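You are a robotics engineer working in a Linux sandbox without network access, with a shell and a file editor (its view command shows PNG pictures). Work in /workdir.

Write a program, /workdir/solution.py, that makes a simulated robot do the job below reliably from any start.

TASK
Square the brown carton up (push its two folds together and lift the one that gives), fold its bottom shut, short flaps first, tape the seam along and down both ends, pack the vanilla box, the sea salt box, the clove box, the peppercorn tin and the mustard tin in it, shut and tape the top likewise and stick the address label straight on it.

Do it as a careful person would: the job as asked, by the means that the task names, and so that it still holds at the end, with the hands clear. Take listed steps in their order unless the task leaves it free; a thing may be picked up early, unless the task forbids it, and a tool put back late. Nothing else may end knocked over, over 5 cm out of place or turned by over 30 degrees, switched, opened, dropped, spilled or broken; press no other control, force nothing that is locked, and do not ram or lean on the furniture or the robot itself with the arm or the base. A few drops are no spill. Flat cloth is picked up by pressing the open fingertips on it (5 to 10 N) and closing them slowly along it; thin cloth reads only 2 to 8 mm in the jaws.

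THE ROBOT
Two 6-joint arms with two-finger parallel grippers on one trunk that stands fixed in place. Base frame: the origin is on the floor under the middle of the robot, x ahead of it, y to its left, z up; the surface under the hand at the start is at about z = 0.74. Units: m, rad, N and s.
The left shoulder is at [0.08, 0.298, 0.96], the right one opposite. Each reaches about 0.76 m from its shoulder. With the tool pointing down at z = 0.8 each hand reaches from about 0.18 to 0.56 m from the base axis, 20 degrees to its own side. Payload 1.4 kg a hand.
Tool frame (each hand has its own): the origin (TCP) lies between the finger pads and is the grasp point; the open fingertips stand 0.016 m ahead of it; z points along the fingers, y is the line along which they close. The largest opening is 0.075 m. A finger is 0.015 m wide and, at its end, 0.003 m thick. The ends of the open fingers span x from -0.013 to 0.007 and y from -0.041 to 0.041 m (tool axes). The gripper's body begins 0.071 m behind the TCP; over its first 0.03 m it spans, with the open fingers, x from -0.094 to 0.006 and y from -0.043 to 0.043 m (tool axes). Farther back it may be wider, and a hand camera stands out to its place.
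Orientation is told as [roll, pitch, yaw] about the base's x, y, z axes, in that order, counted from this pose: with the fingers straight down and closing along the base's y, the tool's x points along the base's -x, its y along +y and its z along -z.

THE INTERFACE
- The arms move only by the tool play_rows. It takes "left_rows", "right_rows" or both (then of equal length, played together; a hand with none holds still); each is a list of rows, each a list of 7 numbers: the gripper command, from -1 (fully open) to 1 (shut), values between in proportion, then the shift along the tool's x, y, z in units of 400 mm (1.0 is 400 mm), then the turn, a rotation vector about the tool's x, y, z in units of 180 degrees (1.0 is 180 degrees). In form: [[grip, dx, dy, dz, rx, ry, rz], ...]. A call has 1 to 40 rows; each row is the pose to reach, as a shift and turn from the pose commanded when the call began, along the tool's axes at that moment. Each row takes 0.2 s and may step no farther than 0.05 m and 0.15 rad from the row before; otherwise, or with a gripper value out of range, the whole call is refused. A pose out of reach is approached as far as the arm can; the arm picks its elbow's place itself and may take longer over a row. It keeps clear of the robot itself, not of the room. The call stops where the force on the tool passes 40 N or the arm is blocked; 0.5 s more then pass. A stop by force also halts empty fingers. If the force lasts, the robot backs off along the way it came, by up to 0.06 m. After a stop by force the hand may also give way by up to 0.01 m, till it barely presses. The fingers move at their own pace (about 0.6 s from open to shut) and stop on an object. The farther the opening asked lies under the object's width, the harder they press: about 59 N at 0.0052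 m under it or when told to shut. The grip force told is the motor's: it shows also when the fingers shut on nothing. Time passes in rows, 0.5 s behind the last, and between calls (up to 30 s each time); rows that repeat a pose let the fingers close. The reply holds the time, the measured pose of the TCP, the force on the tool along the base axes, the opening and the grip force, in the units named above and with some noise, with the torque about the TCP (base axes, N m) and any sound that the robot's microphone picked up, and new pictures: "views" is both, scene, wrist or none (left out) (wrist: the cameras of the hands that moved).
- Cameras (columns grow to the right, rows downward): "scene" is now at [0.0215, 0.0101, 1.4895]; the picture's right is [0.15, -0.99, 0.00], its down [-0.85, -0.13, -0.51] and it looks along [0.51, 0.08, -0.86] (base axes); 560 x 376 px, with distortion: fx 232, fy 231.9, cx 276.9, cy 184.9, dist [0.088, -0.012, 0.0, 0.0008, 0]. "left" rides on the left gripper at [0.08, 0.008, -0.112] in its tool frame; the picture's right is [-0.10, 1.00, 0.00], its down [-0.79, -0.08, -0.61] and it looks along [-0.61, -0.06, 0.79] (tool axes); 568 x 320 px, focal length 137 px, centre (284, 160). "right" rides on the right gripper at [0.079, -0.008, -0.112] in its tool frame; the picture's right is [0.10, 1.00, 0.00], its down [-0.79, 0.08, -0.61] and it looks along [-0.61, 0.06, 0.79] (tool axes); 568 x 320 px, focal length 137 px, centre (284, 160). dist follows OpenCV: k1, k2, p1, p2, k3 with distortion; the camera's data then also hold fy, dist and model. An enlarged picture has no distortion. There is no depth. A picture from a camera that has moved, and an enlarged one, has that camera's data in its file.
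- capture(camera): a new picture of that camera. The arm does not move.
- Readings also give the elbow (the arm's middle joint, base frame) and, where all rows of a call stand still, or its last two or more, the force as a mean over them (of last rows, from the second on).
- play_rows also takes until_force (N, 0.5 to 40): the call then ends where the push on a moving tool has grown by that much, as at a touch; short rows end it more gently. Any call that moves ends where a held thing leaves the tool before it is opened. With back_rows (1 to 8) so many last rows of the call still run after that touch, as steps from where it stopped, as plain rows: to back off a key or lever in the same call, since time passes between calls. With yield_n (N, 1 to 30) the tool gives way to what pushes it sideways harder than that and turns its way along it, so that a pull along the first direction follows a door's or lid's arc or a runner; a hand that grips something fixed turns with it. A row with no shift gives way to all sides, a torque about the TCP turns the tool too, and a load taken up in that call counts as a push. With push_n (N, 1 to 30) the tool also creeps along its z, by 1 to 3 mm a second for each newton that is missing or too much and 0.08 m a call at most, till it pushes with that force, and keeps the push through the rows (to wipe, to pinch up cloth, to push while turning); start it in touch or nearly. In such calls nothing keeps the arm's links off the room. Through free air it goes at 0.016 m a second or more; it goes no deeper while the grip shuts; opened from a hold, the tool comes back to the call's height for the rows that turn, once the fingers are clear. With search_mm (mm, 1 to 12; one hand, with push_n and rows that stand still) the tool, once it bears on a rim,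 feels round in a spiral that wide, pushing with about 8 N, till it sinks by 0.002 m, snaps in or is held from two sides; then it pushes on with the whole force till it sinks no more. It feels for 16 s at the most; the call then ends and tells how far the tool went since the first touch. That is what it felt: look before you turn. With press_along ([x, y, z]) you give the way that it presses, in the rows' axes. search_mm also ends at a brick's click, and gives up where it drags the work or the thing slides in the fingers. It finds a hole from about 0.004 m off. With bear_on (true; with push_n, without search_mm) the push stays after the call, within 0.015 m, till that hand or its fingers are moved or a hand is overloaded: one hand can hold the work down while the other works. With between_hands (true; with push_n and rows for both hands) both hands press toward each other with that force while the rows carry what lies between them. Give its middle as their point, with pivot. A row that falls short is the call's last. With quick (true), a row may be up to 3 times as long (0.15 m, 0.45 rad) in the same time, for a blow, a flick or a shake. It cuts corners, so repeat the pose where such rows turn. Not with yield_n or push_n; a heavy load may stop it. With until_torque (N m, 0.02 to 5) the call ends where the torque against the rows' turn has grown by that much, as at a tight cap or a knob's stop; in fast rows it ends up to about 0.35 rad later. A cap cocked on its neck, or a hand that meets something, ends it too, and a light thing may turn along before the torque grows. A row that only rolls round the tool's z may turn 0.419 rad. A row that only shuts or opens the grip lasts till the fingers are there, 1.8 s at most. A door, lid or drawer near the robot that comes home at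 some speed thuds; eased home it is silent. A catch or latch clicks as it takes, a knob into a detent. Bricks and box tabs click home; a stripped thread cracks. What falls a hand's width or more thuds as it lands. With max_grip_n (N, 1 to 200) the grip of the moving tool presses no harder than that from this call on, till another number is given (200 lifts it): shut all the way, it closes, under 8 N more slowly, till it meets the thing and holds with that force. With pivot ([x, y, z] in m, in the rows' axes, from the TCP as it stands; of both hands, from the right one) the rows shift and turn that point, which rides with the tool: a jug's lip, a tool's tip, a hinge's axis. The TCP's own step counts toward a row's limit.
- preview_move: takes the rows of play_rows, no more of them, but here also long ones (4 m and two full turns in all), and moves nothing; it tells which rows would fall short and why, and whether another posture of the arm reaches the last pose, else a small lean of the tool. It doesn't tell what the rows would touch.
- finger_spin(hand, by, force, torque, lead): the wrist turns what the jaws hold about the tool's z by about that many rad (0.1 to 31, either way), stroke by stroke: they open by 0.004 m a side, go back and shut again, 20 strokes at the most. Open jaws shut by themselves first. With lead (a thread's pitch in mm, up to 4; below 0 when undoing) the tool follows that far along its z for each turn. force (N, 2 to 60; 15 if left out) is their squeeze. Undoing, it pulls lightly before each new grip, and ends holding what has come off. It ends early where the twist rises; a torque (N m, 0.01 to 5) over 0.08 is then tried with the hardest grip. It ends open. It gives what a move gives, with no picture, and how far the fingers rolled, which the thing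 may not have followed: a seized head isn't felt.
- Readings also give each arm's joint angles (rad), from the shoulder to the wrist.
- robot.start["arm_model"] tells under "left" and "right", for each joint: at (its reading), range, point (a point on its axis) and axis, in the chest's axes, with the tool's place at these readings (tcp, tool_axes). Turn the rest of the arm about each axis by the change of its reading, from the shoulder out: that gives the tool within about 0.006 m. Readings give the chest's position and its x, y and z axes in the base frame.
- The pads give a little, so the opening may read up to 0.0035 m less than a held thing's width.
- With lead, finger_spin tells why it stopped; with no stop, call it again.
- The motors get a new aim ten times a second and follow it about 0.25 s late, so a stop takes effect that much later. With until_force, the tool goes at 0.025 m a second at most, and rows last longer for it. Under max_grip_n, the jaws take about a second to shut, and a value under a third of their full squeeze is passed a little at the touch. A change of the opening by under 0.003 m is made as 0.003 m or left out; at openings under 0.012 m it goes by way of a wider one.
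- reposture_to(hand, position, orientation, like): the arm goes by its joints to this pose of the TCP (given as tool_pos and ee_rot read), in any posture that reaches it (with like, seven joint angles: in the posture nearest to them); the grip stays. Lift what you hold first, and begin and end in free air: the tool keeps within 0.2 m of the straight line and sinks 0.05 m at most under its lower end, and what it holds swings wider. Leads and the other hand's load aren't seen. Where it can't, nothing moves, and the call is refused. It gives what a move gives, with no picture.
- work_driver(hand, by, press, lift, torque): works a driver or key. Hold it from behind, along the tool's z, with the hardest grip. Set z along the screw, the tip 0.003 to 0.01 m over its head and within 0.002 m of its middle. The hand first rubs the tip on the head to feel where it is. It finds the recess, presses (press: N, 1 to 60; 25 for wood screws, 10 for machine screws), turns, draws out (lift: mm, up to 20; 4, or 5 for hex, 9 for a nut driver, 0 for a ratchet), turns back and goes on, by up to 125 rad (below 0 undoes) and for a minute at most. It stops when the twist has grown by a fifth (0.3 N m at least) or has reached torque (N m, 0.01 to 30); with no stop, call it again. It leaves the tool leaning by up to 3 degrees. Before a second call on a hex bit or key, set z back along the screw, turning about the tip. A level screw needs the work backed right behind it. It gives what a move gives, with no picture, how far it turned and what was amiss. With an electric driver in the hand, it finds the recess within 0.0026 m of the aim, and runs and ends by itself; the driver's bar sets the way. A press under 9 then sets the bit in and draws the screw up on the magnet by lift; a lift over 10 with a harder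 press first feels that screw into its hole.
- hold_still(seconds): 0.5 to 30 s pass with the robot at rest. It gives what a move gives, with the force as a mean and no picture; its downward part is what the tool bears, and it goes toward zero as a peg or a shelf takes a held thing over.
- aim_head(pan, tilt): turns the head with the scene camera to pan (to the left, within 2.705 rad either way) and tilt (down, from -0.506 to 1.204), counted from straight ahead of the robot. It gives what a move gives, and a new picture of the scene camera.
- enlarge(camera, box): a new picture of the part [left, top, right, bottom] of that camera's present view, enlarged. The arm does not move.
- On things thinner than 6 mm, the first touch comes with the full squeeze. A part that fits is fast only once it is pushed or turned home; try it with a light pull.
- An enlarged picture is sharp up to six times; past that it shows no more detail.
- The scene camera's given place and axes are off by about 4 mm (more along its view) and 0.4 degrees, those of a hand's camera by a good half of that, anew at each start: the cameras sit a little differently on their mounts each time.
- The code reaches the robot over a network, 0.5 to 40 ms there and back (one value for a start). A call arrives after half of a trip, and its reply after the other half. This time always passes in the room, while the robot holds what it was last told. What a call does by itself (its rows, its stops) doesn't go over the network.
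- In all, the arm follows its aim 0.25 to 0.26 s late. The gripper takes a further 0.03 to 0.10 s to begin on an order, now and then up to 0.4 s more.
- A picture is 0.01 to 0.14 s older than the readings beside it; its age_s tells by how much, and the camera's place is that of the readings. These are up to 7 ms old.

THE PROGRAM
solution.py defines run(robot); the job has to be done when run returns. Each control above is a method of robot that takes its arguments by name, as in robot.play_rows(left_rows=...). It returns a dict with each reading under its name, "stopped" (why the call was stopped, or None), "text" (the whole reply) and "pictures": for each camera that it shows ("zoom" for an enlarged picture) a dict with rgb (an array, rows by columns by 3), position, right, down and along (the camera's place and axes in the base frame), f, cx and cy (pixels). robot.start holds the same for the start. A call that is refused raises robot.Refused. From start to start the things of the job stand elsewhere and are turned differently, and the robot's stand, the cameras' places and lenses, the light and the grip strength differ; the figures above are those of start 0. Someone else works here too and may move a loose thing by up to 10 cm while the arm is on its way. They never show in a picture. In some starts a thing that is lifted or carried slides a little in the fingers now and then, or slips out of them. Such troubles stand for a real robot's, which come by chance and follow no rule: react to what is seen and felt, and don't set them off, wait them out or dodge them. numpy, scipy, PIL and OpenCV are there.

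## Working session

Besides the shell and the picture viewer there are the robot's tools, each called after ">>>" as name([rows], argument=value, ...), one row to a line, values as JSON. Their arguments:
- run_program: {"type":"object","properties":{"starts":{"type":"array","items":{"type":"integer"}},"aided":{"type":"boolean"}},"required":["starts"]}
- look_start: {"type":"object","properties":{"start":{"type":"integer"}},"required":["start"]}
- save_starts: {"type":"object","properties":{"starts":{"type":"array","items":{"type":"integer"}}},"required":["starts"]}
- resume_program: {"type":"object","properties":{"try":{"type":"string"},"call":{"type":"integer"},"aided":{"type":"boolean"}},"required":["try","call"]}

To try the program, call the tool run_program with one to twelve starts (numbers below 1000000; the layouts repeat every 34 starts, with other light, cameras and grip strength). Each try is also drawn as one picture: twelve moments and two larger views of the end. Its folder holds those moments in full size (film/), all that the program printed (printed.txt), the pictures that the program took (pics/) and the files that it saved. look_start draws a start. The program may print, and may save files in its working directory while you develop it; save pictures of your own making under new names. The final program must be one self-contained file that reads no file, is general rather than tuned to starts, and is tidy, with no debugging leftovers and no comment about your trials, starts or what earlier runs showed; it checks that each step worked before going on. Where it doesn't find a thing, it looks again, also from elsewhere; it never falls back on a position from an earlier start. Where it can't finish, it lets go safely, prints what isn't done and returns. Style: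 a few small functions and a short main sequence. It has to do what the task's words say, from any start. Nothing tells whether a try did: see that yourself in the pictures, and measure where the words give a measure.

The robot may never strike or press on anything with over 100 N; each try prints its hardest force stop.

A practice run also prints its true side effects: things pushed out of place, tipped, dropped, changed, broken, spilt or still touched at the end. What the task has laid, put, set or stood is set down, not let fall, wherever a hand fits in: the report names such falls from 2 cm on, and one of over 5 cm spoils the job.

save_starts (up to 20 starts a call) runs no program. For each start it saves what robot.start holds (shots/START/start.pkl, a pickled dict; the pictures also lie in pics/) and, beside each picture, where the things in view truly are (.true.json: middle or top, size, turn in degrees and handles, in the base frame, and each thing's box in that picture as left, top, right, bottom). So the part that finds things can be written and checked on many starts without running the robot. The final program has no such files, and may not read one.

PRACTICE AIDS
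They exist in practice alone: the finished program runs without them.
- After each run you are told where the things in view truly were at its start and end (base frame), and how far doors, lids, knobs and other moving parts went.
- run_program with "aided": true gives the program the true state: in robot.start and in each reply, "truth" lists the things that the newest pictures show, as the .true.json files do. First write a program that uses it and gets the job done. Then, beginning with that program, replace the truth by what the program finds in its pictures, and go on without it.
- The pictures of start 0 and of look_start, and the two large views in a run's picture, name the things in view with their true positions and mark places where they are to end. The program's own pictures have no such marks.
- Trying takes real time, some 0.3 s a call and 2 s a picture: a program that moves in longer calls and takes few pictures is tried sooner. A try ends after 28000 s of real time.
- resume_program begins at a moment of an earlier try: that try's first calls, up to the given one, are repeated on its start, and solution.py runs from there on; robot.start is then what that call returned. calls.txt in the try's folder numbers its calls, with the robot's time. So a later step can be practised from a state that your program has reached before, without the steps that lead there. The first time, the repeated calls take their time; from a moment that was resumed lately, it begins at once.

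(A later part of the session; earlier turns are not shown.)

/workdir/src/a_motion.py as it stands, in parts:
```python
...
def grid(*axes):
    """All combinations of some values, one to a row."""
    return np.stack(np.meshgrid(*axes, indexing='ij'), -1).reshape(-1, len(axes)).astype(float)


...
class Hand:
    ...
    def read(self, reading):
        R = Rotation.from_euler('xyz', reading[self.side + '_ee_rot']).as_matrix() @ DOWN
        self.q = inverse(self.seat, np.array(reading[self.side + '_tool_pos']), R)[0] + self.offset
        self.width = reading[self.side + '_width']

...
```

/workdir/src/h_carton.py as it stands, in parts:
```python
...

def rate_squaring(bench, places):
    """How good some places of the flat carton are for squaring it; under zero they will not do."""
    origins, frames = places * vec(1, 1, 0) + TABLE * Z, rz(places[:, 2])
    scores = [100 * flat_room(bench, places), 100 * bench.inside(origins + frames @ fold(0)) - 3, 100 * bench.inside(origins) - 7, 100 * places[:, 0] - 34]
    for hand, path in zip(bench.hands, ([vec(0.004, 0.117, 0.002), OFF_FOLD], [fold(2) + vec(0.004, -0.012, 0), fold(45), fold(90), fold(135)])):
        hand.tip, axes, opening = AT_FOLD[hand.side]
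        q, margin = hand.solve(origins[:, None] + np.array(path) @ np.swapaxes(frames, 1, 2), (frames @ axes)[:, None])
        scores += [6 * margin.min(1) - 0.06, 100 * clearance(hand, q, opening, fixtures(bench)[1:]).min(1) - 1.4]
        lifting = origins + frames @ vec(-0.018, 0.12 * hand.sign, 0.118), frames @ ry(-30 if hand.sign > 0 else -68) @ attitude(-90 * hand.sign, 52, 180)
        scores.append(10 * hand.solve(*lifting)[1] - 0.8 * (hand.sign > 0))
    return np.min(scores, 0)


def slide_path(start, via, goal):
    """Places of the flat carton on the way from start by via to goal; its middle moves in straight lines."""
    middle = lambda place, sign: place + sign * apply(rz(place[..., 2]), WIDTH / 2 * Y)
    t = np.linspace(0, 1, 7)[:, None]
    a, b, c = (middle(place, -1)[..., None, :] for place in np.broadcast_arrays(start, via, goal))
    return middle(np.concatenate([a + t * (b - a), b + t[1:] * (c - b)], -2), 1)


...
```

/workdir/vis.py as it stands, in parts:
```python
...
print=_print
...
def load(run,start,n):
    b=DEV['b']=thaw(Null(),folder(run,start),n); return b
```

```bash
cd /workdir && cat > q7.py <<'EOF'
from vis import *
b=load(66,78,94); print(b.label.place,b.site,b.low)
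import inspect as I
src=open('src/h_carton.py').read(); src=src[src.index('def rate_squaring'):src.index('def slide_path')].replace('np.min(scores, 0)','np.array(scores)').replace('rate_squaring','rs'); exec(src)
P=np.array([[.381,.234,12.2],[.38,.24,10],[.387,.231,10.3]]); print(rs(b,P).T.round(1))
P=grid(np.arange(.34,.52,.01),np.arange(.1,.34,.01),range(-30,31,5)); S=rs(b,P); k=np.argsort(-S.min(0))[:14]
for i in k: print(P[i],S[:,i].round(1))
EOF
python q7.py; awk '/tape_seam/,/end tape_seam/' runs/066_start96/log.txt | head -60 | cut -c1-170 | grep -v "carton \[" ; grep -h see_hold runs/066_*/log.txt | cut -c1-120
```

```text
[ 0.402 -0.201 -7.168] [0.425 0.1   0.   ] [ 0.204 -0.552]
[[10.5 20.1 10.7  4.1  5.  12.4  4.7  3.4 -0.9  2.8]
 [11.5 19.  10.6  4.   5.4 14.1  4.9  3.4  0.3  2.6]
 [10.4 19.9 11.3  4.7  5.3 15.9  4.7  3.5 -0.5  2.7]]
[ 0.37  0.26 10.  ] [13.6 18.   9.6  3.   5.3 11.1  4.7  2.8  2.1  2.5]
[0.38 0.27 5.  ] [14.7 16.8 10.6  4.   5.3 18.8  3.3  2.3  2.3  2.1]
[ 0.37  0.27 10.  ] [13.8 18.   9.6  3.   5.3 11.1  4.3  2.1  2.9  2.4]
[0.37 0.27 5.  ] [15.  15.8  9.6  3.   5.3 15.8  3.2  2.8  2.2  2. ]
[ 0.38  0.26 10.  ] [12.7 19.  10.6  4.   5.3 14.1  4.9  2.3  2.   2.5]
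[0.37 0.28 5.  ] [15.8 15.8  9.6  3.   5.3 15.9  2.8  2.1  3.   2. ]
[ 0.36  0.26 10.  ] [13.7 17.   8.6  2.   5.3  8.1  4.6  3.2  2.   2.4]
[ 0.36  0.27 10.  ] [14.7 17.   8.6  2.   5.3  8.1  4.2  2.6  2.8  2.4]
[0.36 0.27 5.  ] [15.1 14.8  8.6  2.   5.3 12.8  3.1  3.2  2.1  2. ]
[0.36 0.28 5.  ] [16.1 14.8  8.6  2.   5.3 13.   2.7  2.6  2.9  2. ]
[ 0.36  0.28 10.  ] [14.9 17.   8.6  2.   5.3  8.1  3.7  1.8  3.6  2.3]
[0.39 0.27 0.  ] [15.1 15.6 11.6  5.   4.8 26.8  2.1  2.4  1.9  1.8]
[0.36 0.29 5.  ] [16.9 14.8  8.6  2.   5.1 13.2  2.3  1.8  3.6  1.9]
[0.4  0.27 0.  ] [14.7 16.6 12.6  6.   4.8 27.   2.1  1.8  2.   1.8]
 #195 532s tape_seam
  #195 532s carry_gun tape gun [ 0.52 -0.4  50.  ]
   #195 532s take_gun . 0.07
    #198 537s sight True tape(1,0,0) met0.76
    #201 543s end take_gun TRUE[ 0.457 -0.015  0.866] y66.1 up-z tilt0 sh91.9 bot ?,93,53,? top 2,?,?,?
   #201 543s lay_gun [ 0.52 -0.4  50.  ] 0.07
    #205 550s end lay_gun TRUE[ 0.457 -0.015  0.866] y66.1 up-z tilt0 sh91.9 bot ?,93,53,? top 2,-0,?,?
   #206 550s sight True tape(0,-0,0) met0.83
   #206 550s end carry_gun TRUE[ 0.457 -0.015  0.866] y66.1 up-z tilt0 sh91.9 bot ?,93,53,? top 2,-0,?,?
  #208 553s steer [ 0.455 -0.01  68.   ]
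   #209 553s end steer TRUE[ 0.457 -0.015  0.866] y66.1 up-z tilt0 sh91.9 bot 53,93,53,93 top 2,?,?,?
  #209 553s hold_flaps 0 0.06 . 0.05 12
   #212 560s end hold_flaps TRUE[ 0.457 -0.015  0.866] y66.1 up-z tilt0 sh91.9 bot 90,93,90,93 top 2,-0,?,?
  #212 560s start_strip tape gun
   #212 560s carry_gun tape gun [ 0.52 -0.4  50.  ]
    #212 560s end carry_gun TRUE[ 0.457 -0.015  0.866] y66.1 up-z tilt0 sh91.9 bot 90,93,90,93 top 2,-0,?,?
   #212 560s take_gun . 0.12
    #215 566s sight True tape(-1,-2,-0) met0.82
    #218 570s see_hold True [ 1.524  0.327 -2.155] [ 0. -0.  0.]
    #219 573s end take_gun TRUE[ 0.457 -0.015  0.866] y66.2 up-z tilt0 sh91.9 bot 90,93,90,93 top ?,-0,?,?
   #223 582s see_hold True [ 0.257  0.302 -2.194] [ 0.     1.261 -0.   ]
   #227 591s heard: rip, rip
   #230 593s heard: rip
   #231 596s heard: rip
   #232 598s heard: rip
   #232 598s end start_strip TRUE[ 0.457 -0.016  0.866] y66.1 up-z tilt0 sh91.9 bot 90,93,90,93 top ?,-0,?,?
  #233 600s hold_flaps 0.053 0.03 . 0.02 14
   #236 607s end hold_flaps TRUE[ 0.457 -0.016  0.866] y66.1 up-z tilt0 sh91.9 bot 90,93,90,93 top ?,?,1,?
  #236 607s finish_strip
   #237 613s heard: rip, rip, rip
   #238 615s heard: rip
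   #241 618s heard: snap
   #243 624s end finish_strip TRUE[ 0.467 -0.021  0.866] y68.4 up-z tilt0 sh91.9 bot 90,93,90,93 top ?,?,1,?
  #243 624s lay_gun [ 0.52 -0.4  50.  ] 0.12
   #248 639s end lay_gun TRUE[ 0.467 -0.021  0.866] y68.4 up-z tilt0 sh91.9 bot 90,93,90,93 top ?,?,1,?
  #253 649s FAILED tape_seam the tape does not cover the seam
  #253 649s end tape_seam TRUE[ 0.467 -0.02   0.866] y68.3 up-z tilt0 sh91.9 bot 90,93,90,93 top 2,?,?,?
 #256 652s tape_seam
  #256 652s carry_gun tape gun [ 0.52 -0.4  50.  ]
   #256 652s end carry_gun TRUE[ 0.467 -0.02   0.866] y68.3 up-z tilt0 sh91.9 bot 90,93,90,93 top 2,?,?,?
  #257 652s steer [ 0.455 -0.01  68.   ]
   #258 652s end steer TRUE[ 0.467 -0.02   0.866] y68.3 up-z tilt0 sh91.9 bot 90,93,90,93 top 2,?,?,?
  #258 652s hold_flaps 0 0.06 . 0.05 12
    #218 583s see_hold True [ 0.365  2.881 -3.734] [ 0. -0. -0.]
   #223 594s see_hold True [ 0.14   1.533 -3.832] [ 0.     0.603 -0.   ]
    #550 1343s see_hold True [-0.221  2.791 -2.085] [-0.  0.  0.]
   #555 1355s see_hold True [-0.939  1.235 -2.181] [0.    0.309 0.   ]
    #179 496s see_hold True [-1.393 -1.198 -0.046] [ 0. -0.  0.]
   #184 508s see_hold True [-4.207 -0.538 -0.071] [ 0.   -1.26  0.  ]
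    #441 1102s see_hold True [-2.096 -1.156  1.03 ] [ 0. -0.  0.]
   #446 1114s see_hold True [-2.888 -0.56   0.992] [0.    0.893 0.   ]
    #206 530s see_hold True [0.329 1.256 0.705] [-0. -0.  0.]
   #211 541s see_hold True [-2.603  0.862  0.627] [-0.     1.994  0.   ]
    #466 1146s see_hold True [ 1.207  0.892 -0.394] [ 0. -0. -0.]
   #471 1158s see_hold True [-1.309  0.833 -0.473] [0.    1.534 0.   ]
    #229 598s see_hold True [ 2.668  1.847 -0.739] [ 0. -0.  0.]
   #234 609s see_hold True [ 1.49   0.522 -0.838] [-0.    -4.125  0.   ]
    #510 1244s see_hold True [ 3.909  0.713 -1.897] [-0. -0.  0.]
   #515 1256s see_hold True [-4.247  0.613 -1.964] [-0.     1.214  0.   ]
    #181 494s see_hold True [-1.241 -1.498 -6.162] [ 0.  0. -0.]
   #186 506s see_hold True [-3.649 -0.419 -6.19 ] [ 0.     0.948 -0.   ]
    #462 1153s see_hold True [ 0.991 -0.917 -6.963] [0. 0. 0.]
   #467 1164s see_hold True [-1.475  0.257 -6.986] [0.    1.209 0.   ]
    #199 539s see_hold True [-1.717  3.076 -6.31 ] [ 0.  0. -0.]
   #204 550s see_hold True [-3.135  2.789 -6.341] [ 0.     0.175 -0.   ]
    #466 1162s see_hold True [ 0.556  2.601 -3.802] [0. 0. 0.]
   #471 1172s see_hold True [-1.17   2.886 -3.825] [0.    0.693 0.   ]
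    #179 492s see_hold True [ 1.415  0.586 -0.458] [0. 0. 0.]
   #184 504s see_hold True [ 0.116  2.204 -0.464] [0.    0.977 0.   ]
    #473 1177s see_hold True [ 0.756  0.851 -0.072] [ 0. -0. -0.]
   #478 1188s see_hold True [-0.208  2.24  -0.085] [ 0.     1.101 -0.   ]
    #206 544s see_hold True [-0.321  0.947 -3.337] [0. 0. 0.]
   #211 556s see_hold True [-3.725  1.798 -3.351] [ 0.    -0.601  0.   ]
    #489 1192s see_hold True [ 2.262  1.553 -1.052] [0. 0. 0.]
   #494 1204s see_hold True [-0.899  1.899 -1.087] [0.    2.594 0.   ]
    #205 547s see_hold True [-1.583 -0.403  0.092] [ 0. -0.  0.]
   #210 560s see_hold True [-3.839  1.591  0.086] [-0.    -2.406  0.   ]
    #212 549s see_hold True [ 0.833  1.475 -5.159] [0. 0. 0.]
   #217 560s see_hold True [-0.394  1.859 -5.242] [ 0.    -0.357  0.   ]
    #468 1151s see_hold True [-3.623 -0.434 -4.352] [-0. -0. -0.]
   #473 1162s see_hold True [-5.043  1.277 -4.366] [-0.     0.658 -0.   ]
    #218 570s see_hold True [ 1.524  0.327 -2.155] [ 0. -0.  0.]
   #223 582s see_hold True [ 0.257  0.302 -2.194] [ 0.     1.261 -0.   ]
    #267 669s see_hold True [ 1.692  0.288 -0.281] [ 0. -0. -0.]
   #272 681s see_hold True [ 0.854  0.405 -0.333] [ 0.     0.957 -0.   ]
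    #526 1278s see_hold True [ 2.886  0.056 -0.78 ] [ 0. -0.  0.]
   #531 1289s see_hold True [ 1.924  0.56  -0.805] [0.    0.945 0.   ]
```

```bash
cd /workdir && ls && wc -l src/*.py && cat src/c_sight.py src/e_bench.py
```

```text
__pycache__
all.sh
cal_fit.pkl
cal_sets.pkl
dry.py
e1.py
e2.py
e3.py
e4.py
e5.py
e6.py
e7.py
ed.py
far.py
kin.py
lay.py
layouts.pkl
lib0.py
lib1.py
maps.py
mk.sh
mklay.py
mont.py
mv.sh
old
pics
q1.py
q2.py
q3.py
q4.py
q5.py
q6.py
q7.py
rect.py
rel.py
rep.py
runs
s1.py
shots
snd.sh
solution.py
src
start0
t.py
t0.py
t1.py
t2.py
t3.py
t4.py
t5.py
t6.py
tab.py
tape.sh
top.sh
tp.py
vis.py
vis0.py
x1.py
x2.py
   310 src/a_motion.py
   142 src/b_space.py
   230 src/c_sight.py
   149 src/d_things.py
   166 src/e_bench.py
    88 src/f_survey.py
   194 src/g_items.py
   250 src/h_carton.py
   184 src/i_flaps.py
   227 src/j_tape.py
   118 src/k_label.py
   115 src/l_main.py
   177 src/z_dev.py
  2350 total


# ---------------------------------------------------------------- pictures

GRAIN = 0.004
CLOSING_IN = (0.012, 0.008, 0.005, 0.004, 0.004)


def prism(box):
    """A box as a solid: the corners of its lower and of its upper face."""
    corners = np.array([[[i, j, k] for i, j in ((-1, -1), (1, -1), (1, 1), (-1, 1))] for k in (-1, 1)])
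    return box[:3] + (corners * box[3:6]) @ box[6:].reshape(3, 3).T


def drum(box):
    """The upright cylinder in a box, as a solid."""
    ring = apply(rz(np.arange(0, 360, 15)), X * 1.006)
    return box[:3] + (np.array([ring - Z, ring + Z]) * box[3:6]) @ box[6:].reshape(3, 3).T


def edges(solids):
    parts = [(np.stack([s, np.roll(s, 1, 1)], 2).reshape(-1, 2, 3), np.swapaxes(s, 0, 1)) for s in solids]
    return np.concatenate([part for pair in parts for part in pair])


def fill(shape, outlines):
    """A mask of the convex hulls of some sets of pixels."""
    mask = np.zeros(shape, np.uint8)
    for points in outlines:
        points = np.clip(points[np.isfinite(points).all(1)], -1e4, 1e4)
        if len(points):
            cv2.fillConvexPoly(mask, cv2.convexHull(np.round(16 * points - 8).astype(np.int32)), 1, shift=4)
    return mask


def ramp(values, low, high):
    return np.clip((values - low) / (high - low), 0, 1)


class View:
    """A picture, its camera, and which of its pixels may be trusted."""

    def __init__(self, picture, balance=1.0):
        self.rgb = (picture['rgb'] / balance / 255).astype(np.float32)
        self.place = np.array(picture['position'], float)
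        self.axes = Rotation.from_matrix(np.column_stack([picture[k] for k in ('right', 'down', 'along')])).as_matrix()
        self.focal = vec(picture['f'], picture.get('fy', picture['f']))
        self.middle = vec(picture['cx'], picture['cy'])
        self.lens = np.zeros(5) if picture.get('dist') is None else picture['dist']
        self.free = np.ones(self.rgb.shape[:2], np.float32)

    def moved(self, error):
        """The same picture, with its camera shifted and turned in its own axes."""
        view = copy.copy(self)
        view.place = self.place + self.axes @ error[:3]
        view.axes = self.axes @ Rotation.from_rotvec(error[3:]).as_matrix()
        return view

    def carried(self, before, after):
        """The same picture, with its camera carried along from one pose (place, axes) to another."""
        view, R = copy.copy(self), after[1] @ before[1].T
        view.place, view.axes = after[0] + R @ (self.place - before[0]), R @ self.axes
        return view

    def project(self, points):
        x, y, z = np.moveaxis((points - self.place) @ self.axes, -1, 0)
        z = np.where(z > 0.01, z, np.nan)
        x, y, (k1, k2, p1, p2, k3) = x / z, y / z, self.lens
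        r = x * x + y * y
        gain = 1 + r * (k1 + r * (k2 + r * k3))
        bent = [x * gain + 2 * p1 * x * y + p2 * (r + 2 * x * x), y * gain + p1 * (r + 2 * y * y) + 2 * p2 * x * y]
        return self.middle + self.focal * np.stack(bent, -1)

    def scale(self, points):
        """Pixels to a metre at these points."""
        return self.focal[0] / np.abs((points - self.place) @ self.axes[:, 2])

    @staticmethod
    def sample(image, pixels):
        at = np.nan_to_num(pixels.reshape(-1, 2), nan=-9.0) - 0.5
        return ndimage.map_coordinates(image, at.T[::-1], float, order=1).reshape(pixels.shape[:-1])

    def paint(self, solids, fine=1):
        return fill(np.multiply(self.free.shape, fine), [fine * self.project(s.reshape(-1, 3)) for s in solids])

    def without(self, solids, margin=2):
        """The same picture, with these solids and some pixels round them not to be trusted."""
        view = copy.copy(self)
        view.free = self.free * (1 - cv2.dilate(self.paint(solids), np.ones((2 * margin + 1,) * 2, np.uint8)))
        return view

    def behind(self, centres, radii):
        """The same picture, with what these spheres hide not to be trusted."""
        view = copy.copy(self)
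        view.free = self.free.copy()
        for pixel, radius in zip(self.project(centres), radii * self.scale(centres)):
            if np.abs(pixel).max() < 1e4:
                cv2.circle(view.free, pixel.astype(int).tolist(), int(radius + 1), 0, -1)
        return view

    def colour(self, hue, span, least, most=2.0):
        """How much each pixel has a hue within span degrees, and a saturation from least to most."""
        h, s, v = cv2.split(cv2.cvtColor(cv2.GaussianBlur(self.rgb, (0, 0), 0.6), cv2.COLOR_RGB2HSV))
        s = s * v / (v + 0.02)
        return ramp(np.abs(wrap(h - hue)), 1.3 * span, 0.8 * span) * ramp(s, 0.6 * least, 1.4 * least) * ramp(s, most + 0.1, most)

    def closed(self, image, point, size):
        """An image without the print and gaps that are smaller than size at this point."""
        width = 2 * int(min(size * self.scale(point), 30) / 2) + 1
        return cv2.morphologyEx(image, cv2.MORPH_CLOSE, cv2.getStructuringElement(cv2.MORPH_ELLIPSE, (width, width)))

    def contrast(self, image, solids):
        """How much more of an image lies on some solids than round them."""
        inside = self.paint(solids)
        within, around = ((image * self.free * k).sum() / max((self.free * k).sum(), 1) for k in (inside, cv2.dilate(inside, np.ones((9, 9), np.uint8)) - inside))
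        return within - around

    def rim(self, solids):
        """Points on the outline of solids, as edge numbers and places along them, with the outward directions."""
        ends = self.project(edges(solids))
        run = np.nan_to_num(ends[:, 1] - ends[:, 0])
        counts = np.minimum(np.linalg.norm(run, axis=1) / 3 + 0.7, 150).astype(int)
        index = np.repeat(np.arange(len(ends)), counts)
        along = np.concatenate([(np.arange(n) + 0.5) / max(n, 1) for n in counts])[:, None]
        pixels, normals = ends[index, 0] + along * run[index], unit(run[index, ::-1] * vec(1, -1))
        mask = self.paint(solids, 4)
        ahead, behind = (self.sample(mask, 4 * (pixels + step * normals)) > 0.5 for step in (0.5, -0.5))
        normals[ahead] *= -1
        keep = (ahead != behind) & (self.sample(mask, 4 * (pixels + 3 * normals)) < 0.5) & (self.sample(self.free, pixels) > 0.99)
        return index[keep], along[keep], normals[keep]

    def seek(self, image, pixels, normals, reach):
        """Where, within reach along the normals, the image falls most steeply, and by how much."""
        steps = np.linspace(-1.5, 1.5, 49)
        line = pixels[:, None] + (reach[:, None] * steps)[..., None] * normals[:, None]
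        values, free = self.sample(image, line), self.sample(self.free, line)
        fall = ndimage.correlate1d(values, vec(1, 2, 3, 3, 3, 0, -3, -3, -3, -2, -1) / 12, axis=1)
        fall = np.where(ndimage.minimum_filter1d(free, 11, axis=1) > 0.99, fall, 0)
        best = 8 + (fall * (1 - 0.3 * steps ** 2))[:, 8:-8].argmax(1)
        a, b, c = (fall[np.arange(len(best)), best + k] for k in (-1, 0, 1))
        return reach * (steps[best] + np.clip((a - c) / np.minimum(2 * (a - 2 * b + c), -1e-9), -1, 1) / 16), b


def match(model, images, guess, spread, reaches, start=None):
    """Adjust the numbers of a model until its outlines lie on the edges of some images.

    model(numbers) gives a view and a list of solids for each image. The search narrows through
    reaches (m). Returns the numbers and, for each image, the part of the outline that met an edge."""
    def outline(numbers, rims):
        points = []
        for (view, solids), (index, along, _) in zip(model(numbers), rims):
            ends = edges(solids)[index]
            points.append(ends[:, 0] + along * (ends[:, 1] - ends[:, 0]))
            yield view, points[-1], view.project(points[-1])

    state = np.zeros(len(guess)) if start is None else (start - guess) / spread
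    for reach in reaches:
        numbers = guess + spread * state
        rims = [view.rim(solids) for view, solids in model(numbers)]
        found = []
        for (view, points, pixels), image, (_, _, normals) in zip(outline(numbers, rims), images, rims):
            span = np.clip(reach * view.scale(points), 2, 60)
            offset, fall = view.seek(image, pixels, normals, span)
            strength = ramp(fall / max(np.percentile(np.append(fall, 0), 75), 0.05), 0.25, 0.7)
            found.append((pixels, normals, offset, span, strength))
        pixels, normals, offset, span, strength = map(np.concatenate, zip(*found))
        shifted = [np.concatenate([p for _, _, p in outline(numbers + 0.01 * step, rims)]) for step in np.diag(spread)]
        slope = np.nan_to_num(((np.array(shifted) - pixels) * normals).sum(-1).T / 0.01)
        step = np.zeros(len(guess))
        for tolerance in (0.6, 0.4, 0.25, 0.2, 0.2):
            weight = strength / (1 + ((offset - slope @ step) / (tolerance * span)) ** 2) / (0.5 * span) ** 2
            step = np.linalg.solve(slope.T @ (weight[:, None] * slope) + np.eye(len(guess)), slope.T @ (weight * offset) - state)
        state = state + step
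    met = [(s * (np.abs(o) < 0.6 * r)).sum() / max(len(s), 12) for _, _, o, r, s in found]
    return guess + spread * state, np.array(met)


def ground(low, high):
    """A grid of points on the plane of the table; x runs down the rows."""
    xs, ys = (np.arange(a, b, GRAIN) + GRAIN / 2 for a, b in zip(low, high))
    return np.stack(np.meshgrid(xs, ys, [TABLE], indexing='ij'), -1)[:, :, 0]


def search(view, image, shape, yaws, low, high, count=1, border=0.012):
    """The places (x, y, yaw) between two corners where a shape best covers what stands out in an image, with scores."""
    def shadows(place):
        corners = [s.reshape(-1, 3) - view.place for s in shape(place)]
        return [(view.place + c * (TABLE - view.place[2]) / c[:, 2:])[:, 1::-1] - place[1::-1] for c in corners]

    reach = np.abs(np.vstack(shadows(vec(*high, yaws[0])))).max() + 0.05
    points = ground(low - reach, high + reach)
    pixels = view.project(points)
    free = view.sample(view.free, pixels).astype(np.float32)
    plan = view.sample(image, pixels).astype(np.float32) * free
    scores = []
    for yaw in yaws:
        outlines = shadows(vec(*(low + high) / 2, yaw))
        half = int((np.abs(np.vstack(outlines)).max() + border) / GRAIN) + 1
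        inside = fill((2 * half + 1,) * 2, [s / GRAIN + half + 0.5 for s in outlines])
        ring = cv2.dilate(inside, np.ones((3, 3), np.uint8), iterations=round(border / GRAIN)) - inside
        within, around, seen = (cv2.filter2D(a, -1, k / np.float32(k.sum()), borderType=cv2.BORDER_CONSTANT)
                                for a, k in ((plan, inside), (plan, ring), (free, ring)))
        scores.append(within - around / np.maximum(seen, 0.3))
    places, turns = points[..., :2].reshape(-1, 2), np.argmax(scores, 0).ravel()
    score = np.where(((places > low) & (places < high)).all(1), np.max(scores, 0).ravel(), -9)
    for _ in range(count):
        best = score.argmax()
        yield vec(*places[best], yaws[turns[best]]), score[best]
        score[np.linalg.norm(places - places[best], axis=1) < 0.06] = -9


def table_corners(view):
    """The near right and the far left corner of the table: its first long straight edges seen from the middle."""
    points = ground(vec(0.15, -0.85), vec(1.0, 0.85))
    plan = np.stack([view.sample(view.rgb[..., k], view.project(points)) for k in range(3)], -1)
    plan = np.log(ndimage.gaussian_filter(plan, (0.7, 0.7, 0)) + 0.05)
    xs, ys = points[:, 0, 0], points[0, :, 1]
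    across = np.median(np.abs(np.gradient(plan, axis=0)).sum(-1)[:, np.abs(ys) < 0.45], 1)
    along = np.median(np.abs(np.gradient(plan, axis=1)).sum(-1)[xs > 0.35], 0)
    near = xs[(across > 0.07 + 1.5 * np.median(across)) & (xs < 0.42)].max(initial=0.19)
    sides = ys[(along > 0.07 + 1.5 * np.median(along)) & (np.abs(ys) > 0.4)]
    return vec(near, sides[sides < 0].max(initial=-0.8)), vec(0.9, sides[sides > 0].min(initial=0.8))


def colour_cast(view):
    """The colour of the light, from the darker half of the grey table."""
    pixels = view.project(ground(vec(0.35, -0.4), vec(0.9, 0.4))[::5, ::5]).reshape(-1, 2)
    colours = np.stack([view.sample(view.rgb[..., k], pixels) for k in range(3)], -1) + 0.01
    colours = colours[colours.max(1) <= np.median(colours.max(1))]
    return np.median(colours / colours.mean(1, keepdims=True), 0)


# ---------------------------------------------------------------- the robot at its bench

DECK = [prism(block(vec(0, 0, 0.7), np.eye(3), (0.34, 0.9, 0.39)))]


class Bench(Body):
    """The robot with its cameras, and what it knows of the table."""

    def __init__(self, robot):
        super().__init__(robot)
        self.carton, self.items, self.gun, self.label, self.leaflet = Carton(), items(), tape_gun(), label_on_feeder(), leaflet()
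        self.errors = {camera: np.zeros(6) for camera in ('scene', 'left', 'right')}
        self.eyes = {h.side: View(robot.start['pictures'][h.side]).carried(h.told(h.q), (np.zeros(3), np.eye(3))) for h in self.hands}
        self.scene, self.cast, self.packed, self.held = None, 1.0, [], {}
        self.low, self.high = vec(0.19, -0.8), vec(0.9, 0.8)
        self.site = self.slant = self.gun_home = self.gun_rest = None

    def things(self, *but):
        return [t for t in (self.leaflet, self.carton, self.gun, self.label, *self.items) if t.place is not None and t not in but]

    def boxes(self, *but):
        """The table and what is on it, as obstacles."""
        return [upright(0.6, 0, (1.2, 2, 0.1), TABLE - 0.104)] + [box for thing in self.things(*but) for box in thing.boxes()]

    def inside(self, points):
        """How far points lie inside the edges of the table."""
        return np.minimum(points[..., :2] - self.low, self.high - points[..., :2]).min(-1)

    def travel(self, hand, point, boxes=None, speed=0.25):
        """Bring a hand through free air to a waypoint."""
        target, margin = (point['q'], 0) if 'q' in point else hand.solve(point['p'], point['R'])
        if margin < -0.01:
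            raise Failed('the %s hand cannot reach %s' % (hand.side, point['p'].round(3)))
        opening = point.get('opening', hand.opening)
        boxes = (self.boxes() if boxes is None else boxes) + arm_boxes(self.hands[hand is self.left]) + TRUNK
        for last in (False, True):
            path = route(hand, target, boxes, max(opening, hand.opening))
            try:
                return self.move({hand: [way(q=q, opening=opening, push=np.zeros(3)) for q in path]}, speed)
            except Stopped:
                if last or len(hand.load):
                    raise

    def approach(self, points, boxes=None):
        """Bring hands to waypoints, one after the other, and exactly there."""
        for hand, point in points.items():
            self.travel(hand, point, boxes)
        self.settle(*points)

    def park(self, *hands, wide=False):
        """Take hands to their own sides, out of the view of the carton or, if wide, of the whole table."""
        for hand in sorted(hands or self.hands, key=lambda hand: hand.sign * hand.pose()[0][1] > -0.1):
            hand.tip = np.zeros(3)
            place = vec(0.25, 0.45 * hand.sign, 1.1) if wide else vec(0.32, 0.31 * hand.sign, 1.04)
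            if np.linalg.norm(hand.pose(hand.goal)[0] - place) > 0.02:
                self.travel(hand, way(place, attitude(hand.sign * (30 if wide else -15), 45)))

    def unhidden(self, view):
        """A view without what the robot itself hides."""
        for hand in self.hands:
            centres, radii = arm_spheres(hand, hand.q, hand.width)
            apart = np.linalg.norm(centres - view.place, axis=1) > radii + 0.06
            apart[len(radii) - len(hand.load):] = False
            view = view.behind(centres[apart], radii[apart] + 0.006)
        return view.without(DECK)

    def enlarged(self, camera, view, points):
        """The part of a camera's view that holds some points, enlarged."""
        pixels, size = view.project(points.reshape(-1, 3)), vec(*view.free.shape[::-1])
        low, high = np.nanmin(pixels, 0), np.nanmax(pixels, 0)
        half = size * np.clip(((high - low) / size).max(), 1 / 6, 1) / 2
        middle = np.clip((low + high) / 2, half, size - half)
        reply = self.robot.enlarge(camera=camera, box=np.concatenate([middle - half, middle + half]).round().astype(int).tolist())
        return View(reply['pictures']['zoom'], self.cast)

    def zoom(self, points):
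        """An enlarged scene picture that holds these points."""
        return self.unhidden(self.enlarged('scene', self.scene.moved(self.errors['scene']), points).moved(self.errors['scene']))

    def close_up(self, thing, margin=0.04):
        """An enlarged scene picture of a thing alone."""
        corners = np.vstack([solid.reshape(-1, 3) for solid in thing.outline()])
        return self.alone(self.zoom(corners[:, None] + margin * grid((-1, 1), (-1, 1), [0])), thing)

    def glance(self, hand, points=None):
        """A picture from a hand's camera, enlarged round some points if these are given."""
        pose = forward(hand.base, hand.q)[:2]
        if points is None:
            view = View(self.robot.capture(camera=hand.side)['pictures'][hand.side], self.cast)
        else:
            view = self.enlarged(hand.side, self.eyes[hand.side], (points - pose[0]) @ pose[1])
        return self.unhidden(view.carried(hand.told(hand.q), pose).moved(self.errors[hand.side]))

    def alone(self, view, thing):
        """A view without the other things."""
        return view.without([solid for other in self.things(thing, *self.packed) for solid in other.outline()], 1)

    def views(self, side):
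        """Views of the table: its half on one side, the other half, all of it, and what the hands see."""
        self.park(*[hand for hand in self.hands if not hand.push.any() and not len(hand.load)], wide=True)
        for xs, ys in [((0.2, 0.78), (-0.17, 0.62)), ((0.22, 0.85), (-0.68, -0.02))][::side] + [((0.18, 0.95), (-0.7, 0.7))]:
            yield self.zoom(grid(xs, ys, [0.76]))
        for hand in self.hands[::side]:
            if not hand.push.any() and not len(hand.load):
                self.travel(hand, way(vec(0.42, 0.28 * hand.sign, 1.04), attitude(0, 50)))
                view = self.glance(hand)
                self.park(hand, wide=True)
                yield view

    def seek(self, things, side):
        """Look over the table for some things, beginning on one side (1 is left), till each is found."""
        sure = {thing: 0.0 for thing in things}
        for count, view in enumerate(self.views(side)):
            for thing in things:
                place, quality = thing.find(self.alone(view, thing), self.low - 0.03, self.high + 0.03) if sure[thing] < 0.55 else (None, 0)
                if quality > max(sure[thing], thing.least):
                    thing.place, sure[thing] = place, quality
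            if min(sure.values()) > (0 if count else 0.55):
                return
        raise Lost('cannot find the ' + ' and the '.join(thing.name for thing in things if not sure[thing]))

    def sight(self, hand, thing):
        """Place a thing exactly with a hand's camera, and tell whether it is where it was thought to be."""
        view = self.alone(self.glance(hand), thing)
        image = thing.image(view, thing.place)
        place, met = thing.fit(view, image, thing.place)
        there = (met > 0.4 or met > 0.15 and view.contrast(image, thing.solids(place)) > 0.45) and np.linalg.norm(place[:2] - thing.place[:2]) < 0.02
        if there:
            thing.place = place
        return there

    @staticmethod
    def measure_carton(view, carton, shear, flaps):
        """Fit a carton to a view, with its shear and high flaps free by so many degrees; gives it and how well it fits."""
        shaped = lambda n: carton.but(place=n[:3], shear=n[3], low=n[4:8], high=n[8:])
        model = lambda n: [(view, shaped(n).solids())]
        guess = np.concatenate([carton.place, [carton.shear], carton.low, carton.high])
        spread = np.concatenate([(0.02, 0.02, 10, shear), np.where((carton.low > 60) | (carton.shear > 170), 0.01, 2.5), np.full(4, flaps)])
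        rough, _ = match(model, [carton.image(view, carton.place)], guess, spread, (0.03, 0.025, 0.02, 0.012, 0.008))
        numbers, met = match(model, [np.sqrt(np.maximum(warmth(view), 0.01))], guess, spread, (0.005, 0.004, 0.004), rough)
        return shaped(numbers), met[0]

    def see_carton(self, shear=None, flaps=4.0, doubts=()):
        """Take the hands away and look where the carton is and how it is bent; doubts are other angles that its high flaps may have.
        Where it is not as it was thought to be, look for it all over the table, also turned round or, if it lies, sheared."""
        def look():
            view = self.close_up(carton)
            fits = [self.measure_carton(view, carton.but(high=high), shear or (1.5 if carton.braced() else 8), flaps) for high in (carton.high, *doubts)]
            return max(fits, key=lambda fit: fit[1] + 0.04 * (fit is fits[0]))

        self.park()
        carton, thought = self.carton, self.carton.but()
        measured, met = look()
        for turned, angle in [(0, thought.shear), (90, thought.shear)] if carton.standing else [(0, angle) for angle in (thought.shear, 178.0, 155.0, 125.0)]:
            if met < 0.6:
                carton.yaws, carton.shear = thought.place[2] - np.copysign(turned, thought.place[2] - 30) + np.arange(-48, 49, 6), angle
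                with contextlib.suppress(Lost):
                    self.seek([carton], 1)
                    measured, met = max((measured, met), look(), key=lambda fit: fit[1])
        if met < 0.55:
            vars(carton).update(vars(thought))
            raise Failed('the carton does not look as it should')
        carton.place, carton.shear, carton.high = measured.place, measured.shear, measured.high
        return carton
```

```bash
cd /workdir && cat src/f_survey.py src/d_things.py
```

```text
# ---------------------------------------------------------------- getting to know the table and the arms

ARM_ERRORS = np.concatenate([np.full(3, 0.006), np.full(3, 0.4 * DEG), np.full(3, 1.9 * DEG), np.full(3, 0.0023), np.full(3, 0.23 * DEG)])
SCENE_ERRORS = vec(0.003, 0.003, 0.006, 0.4 * DEG, 0.4 * DEG, 0.4 * DEG)


def survey(bench):
    """Find the table and all that is on it."""
    bench.park(bench.right, bench.left, wide=True)
    picture = bench.robot.aim_head(pan=0.0, tilt=1.0)['pictures']['scene']
    bench.cast = colour_cast(View(picture))
    bench.scene = bench.unhidden(View(picture, bench.cast))
    bench.low, bench.high = table_corners(bench.scene)
    place, quality = bench.leaflet.find(bench.scene, vec(0.5, -0.5), vec(0.95, 0.5))
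    bench.leaflet.place = place if quality > bench.leaflet.least else None
    bench.carton.place, quality = bench.carton.find(bench.alone(bench.scene, bench.carton), bench.low, bench.high)
    if quality < 0.5:
        bench.seek([bench.carton], 1)
    face_slots(bench.carton, bench.close_up(bench.carton))
    bench.seek([bench.gun, bench.label], -1)
    bench.seek(bench.items[::-1], 1)


def face_slots(carton, view):
    """Turn the model of the flat carton round if the slots of its upper layer show at the other end."""
    def darkness(y):
        points = np.array([[carton.at(x, y + dy, -0.068) for dy in np.linspace(-0.014, 0.014, 15)] for x in (-0.11, -0.09, -0.07, 0.07, 0.09, 0.11)])
        across = view.sample(view.rgb[..., 0], view.project(points)) + 0.02
        return np.median(1 - across.min(1) / np.minimum(across[:, 0], across[:, -1]))

    if darkness(-0.105) > darkness(-0.045) + 0.1:
        carton.place = vec(*carton.at(0, -WIDTH, 0)[:2], wrap(carton.place[2] + 180))


def viewpoints(bench, hand, chance):
    """Six very different postures in which a hand's camera sees the whole flat carton from near by."""
    corners = np.array([bench.carton.at(x, y, -0.072) for x, y in grid((-0.126, 0.126), (-0.255, 0.105))])
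    q = chance.uniform(vec(-0.4, -0.6, *LOW[2:] + 0.1), vec(1.1, 1.2, *HIGH[2:] - 0.1), (40000, 6)) * vec(-hand.sign, 1, 1, 1, 1, 1)
    p, R = forward(hand.base, q)[:2]
    eye = bench.eyes[hand.side]
    pixels, away = eye.project((corners - p[:, None]) @ R) - eye.middle, p + R @ eye.place - corners.mean(0)
    good = (np.abs(pixels - vec(0, -52)) < vec(260, 93)).all((1, 2)) & (away[:, 2] > 0.17) & (R[:, 2, 2] < -0.4)
    q = q[good][np.argsort(np.linalg.norm(away[good] * vec(1, 1, 0.5), axis=1))[:200]]
    q = q[clearance(hand, q, OPEN, bench.boxes() + [upright(0.6, 0, (1, 2, 0.08), TABLE)]) > 0.045]
    if len(q) < 6:
        raise Failed('the %s hand cannot get a view of the carton' % hand.side)
    chosen = q[:1]
    for _ in range(5):
        chosen = np.vstack([chosen, q[np.linalg.norm(q[:, None] - chosen, axis=-1).min(1).argmax()]])
    return chosen[np.argsort(chosen[:, 5])]


def calibrate(bench, chance):
    """Find how far joints and cameras are off their readings, by making many views of the table agree."""
    halves = bench.views(1)
    shots = [(None, None, view) for view in (next(halves), next(halves), bench.close_up(bench.carton))]
    for hand in bench.hands:
        for q in viewpoints(bench, hand, chance):
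            bench.travel(hand, way(q=q), speed=0.3)
            shots.append((hand, hand.q, bench.glance(hand)))
        bench.park(hand, wide=True)

    def views(numbers):
        for hand, q, view in shots:
            errors = numbers[6:21] if hand is bench.left else numbers[21:36]
            yield view.moved(numbers[:6]) if hand is None else view.carried(hand.told(q), forward(hand.seat + errors[:3], q + errors[3:9])[:2]).moved(errors[9:])

    def model(numbers):
        solids = [thing.solids(place) for thing, place in zip(used, numbers[36:].reshape(-1, 3))]
        return [(view, parts) for view in views(numbers) for parts in solids]

    things = bench.things(bench.leaflet)
    numbers = guess = np.concatenate([np.zeros(36)] + [thing.place for thing in things])
    spread = np.concatenate([SCENE_ERRORS, ARM_ERRORS, ARM_ERRORS] + [(0.02, 0.02, 5)] * len(things))
    for used, reaches in ((things[:1], (0.04, 0.025, 0.016, 0.01)), (things, (0.012, 0.008, 0.006, 0.004, 0.004))):
        images = [warmth(view) if thing is bench.carton else thing.image(view, thing.place) for _, _, view in shots for thing in used]
        numbers, met = match(model, images, guess, spread, reaches, numbers)
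        numbers[39:].reshape(-1, 3)[:, :2] += (numbers - guess)[36:38] * (len(used) == 1)
    if np.median(met[3 * len(things)::len(things)].reshape(2, -1), 1).min() < 0.5:
        raise Failed('the views of the carton do not agree')
    bench.errors['scene'] = numbers[:6]
    for hand, errors in zip(bench.hands, numbers[6:36].reshape(2, -1)):
        hand.correct(errors[:3], errors[3:9])
        bench.errors[hand.side] = errors[9:]
    for thing, place in zip(things, numbers[36:].reshape(-1, 3)):
        thing.place = place


# ---------------------------------------------------------------- the things on the table

FACING = range(-60, 61, 6)


class Thing:
    """A rigid thing of boxes and drums that stands on the table at a place (x, y, yaw)."""

    def __init__(self, name, parts, colour, yaws, least, around=(), print_size=0.008):
        self.name, self.parts, self.colour, self.yaws, self.least = name, parts, colour, yaws, least
        self.around, self.print_size, self.place = list(around), print_size, None

    def frame(self, place=None):
        x, y, yaw = self.place if place is None else place
        return vec(x, y, TABLE), rz(yaw)

    def at(self, *point):
        origin, R = self.frame()
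        return origin + R @ vec(*point)

    def solids(self, place=None):
        """The parts by which it is known in a picture."""
        origin, R = self.frame(place)
        return [origin + form(box) @ R.T for form, box in self.parts]

    def outline(self):
        return self.solids() + [prism(box) for box in self.boxes()[len(self.parts):]]

    def boxes(self, place=None):
        """All of it, as an obstacle."""
        origin, R = self.frame(place)
        return [block(origin + R @ box[:3], R @ box[6:].reshape(3, 3), 2 * box[3:6]) for box in [b for _, b in self.parts] + self.around]

    def image(self, view, near):
        return view.closed(self.colour(view).astype(np.float32), vec(*near[:2], TABLE), self.print_size)

    def fit(self, view, image, guess):
        """The place near a guess where its outline lies on the edges of an image, and how much of it does."""
        place, met = match(lambda place: [(view, self.solids(place))], [image], guess, vec(0.01, 0.01, 10), CLOSING_IN)
        return place, met[0]

    def find(self, view, low, high):
        """Its likeliest place between two corners of the table, and how sure that is, from 0 to 1."""
        image, best = self.image(view, (low + high) / 2), (None, 0.0)
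        for rough, _ in search(view, image, self.solids, self.yaws, low, high, 3):
            guess, score = next(search(view, image, self.solids, self.yaws, rough[:2] - 0.05, rough[:2] + 0.05))
            place, met = self.fit(view, image, guess)
            best = max(best, (place, np.sqrt(max(score, 0) * met)), key=lambda found: found[1])
            if best[1] > 0.7:
                break
        return best


def upright(x, y, size, foot=0.0):
    return block(vec(x, y, foot + size[2] / 2), np.eye(3), size)


def pale(view):
    """Brightness, for pale things, on a scale that copes with shade."""
    return np.log(view.rgb[..., 1:].min(-1) + 0.08) / 1.2 + 2


def white(view):
    """What is whiter than the hand's breadth round it, unlike a patch of glare."""
    width = int(np.clip(0.1 * view.focal[0] / (view.place[2] - 0.8), 20, 200))
    image = cv2.morphologyEx(view.rgb.min(-1) ** 1.5, cv2.MORPH_TOPHAT, np.ones((width, width), np.uint8))
    return image / max(np.percentile(image * view.free, 99.5), 0.2)


def item(name, form, size, colour, entry, slot):
    """A thing to pack, with where it enters the carton and where it is then set down."""
    thing = Thing(name, [(form, upright(0, 0, size))], colour, range(0, 180, 10) if form is prism else [0], 0.45)
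    thing.size, thing.round, thing.entry, thing.slot = np.array(size), form is drum, entry, slot
    return thing


def items():
    return [item('vanilla box', prism, (0.115, 0.032, 0.026), pale, (0.032, 0.028), (0.044, 0.034)),
            item('sea salt box', prism, (0.066, 0.046, 0.04), lambda view: view.colour(213, 25, 0.35), (-0.018, 0.045), (-0.033, 0.06)),
            item('clove box', prism, (0.06, 0.042, 0.036), lambda view: view.colour(4, 14, 0.35), (0.028, -0.06), (0.036, -0.069)),
            item('peppercorn tin', drum, (0.053, 0.053, 0.04), lambda view: view.colour(115, 45, 0.2), (-0.024, -0.045), (-0.033, -0.073)),
            item('mustard tin', drum, (0.053, 0.053, 0.04), lambda view: view.colour(53, 11, 0.42), (-0.015, -0.013), (-0.015, -0.013))]


def tape_gun():
    roll, handle = upright(0.035, 0.009, (0.108, 0.108, 0.048), 0.005), upright(-0.0937, -0.0173, (0.12, 0.022, 0.032), 0.013)
    return Thing('tape gun', [(drum, roll), (prism, handle)], lambda view: view.colour(15, 28, 0.25), range(-180, 180, 10), 0.3,
                 [upright(0.11, -0.035, (0.088, 0.056, 0.058))])


def label_on_feeder():
    label, feeder = upright(0, 0, (0.114, 0.076, 0.0004), 0.0748), upright(0.024, 0, (0.125, 0.12, 0.075))
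    return Thing('address label', [(prism, label)], white, FACING, 0.5, [feeder])


def leaflet():
    return Thing('leaflet', [(prism, block(ry(30) @ vec(0, 0, 0.1515), ry(30), (0.004, 0.423, 0.303)))], pale, FACING, 0.25, print_size=0.03)


class Carton(Thing):
    """The carton: besides its place, its shear and the angles of the flaps at its two ends.

    Its length runs along the y of its frame. It lies on a long wall, with the low flaps toward the
    robot, or stands with the high flaps up. Walls and flaps are counted far, left, near, right."""

    def __init__(self):
        super().__init__('carton', [], lambda view: view.colour(34, 14, 0.22), range(-66, 114, 6), 0.35, print_size=0.004)
        self.shear, self.low, self.high, self.standing = 178.0, np.zeros(4), np.zeros(4), False

    def but(self, **changes):
        """The carton as it would be after some changes."""
        other = copy.copy(self)
        vars(other).update(changes)
        return other

    def braced(self):
        """Whether flaps that are folded in keep it from shearing."""
        return max(self.low[1], self.high[1]) > 60

    def frame(self, place=None):
        """The middle of the squared carton, and its axes."""
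        x, y, yaw = self.place if place is None else place
        above = BOARD + WIDTH / 2 if not self.standing else HEIGHT / 2 + (0.002 if self.low.min() > 60 else FLAP)
        return vec(x, y, TABLE + above), rz(yaw)

    def boxes(self, place=None):
        centre, F = self.frame(place)
        if not self.standing:
            return carton_panels(centre, F @ rz(90) @ rx(90), self.shear, self.low, self.high)
        return carton_panels(centre - F @ Y * WIDTH / 2 * np.cos(self.shear * DEG), F @ rz(90), self.shear, self.low, self.high)

    def solids(self, place=None):
        return [prism(box) for box in self.boxes(place)]

    def outline(self):
        return self.solids()

    def flap(self, wall, angle, off, reach=0.06):
        """A point off the outer face of a high flap that is bent in by an angle, and the way into that face."""
        out, (s, c) = rz(90 * wall) @ X, (np.sin(angle * DEG), np.cos(angle * DEG))
        hinge = out * (LENGTH if wall % 2 else WIDTH) / 2 + Z * (HEIGHT / 2 - BOARD * (wall % 2))
        return self.at(*hinge + reach * (c * Z - s * out) + off * (c * out + s * Z)), self.frame()[1] @ -(c * out + s * Z)


def warmth(view):
    """Red less blue, in which brown card stands out from a grey table in any light."""
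    return view.rgb[..., 0] - view.rgb[..., 2]
```

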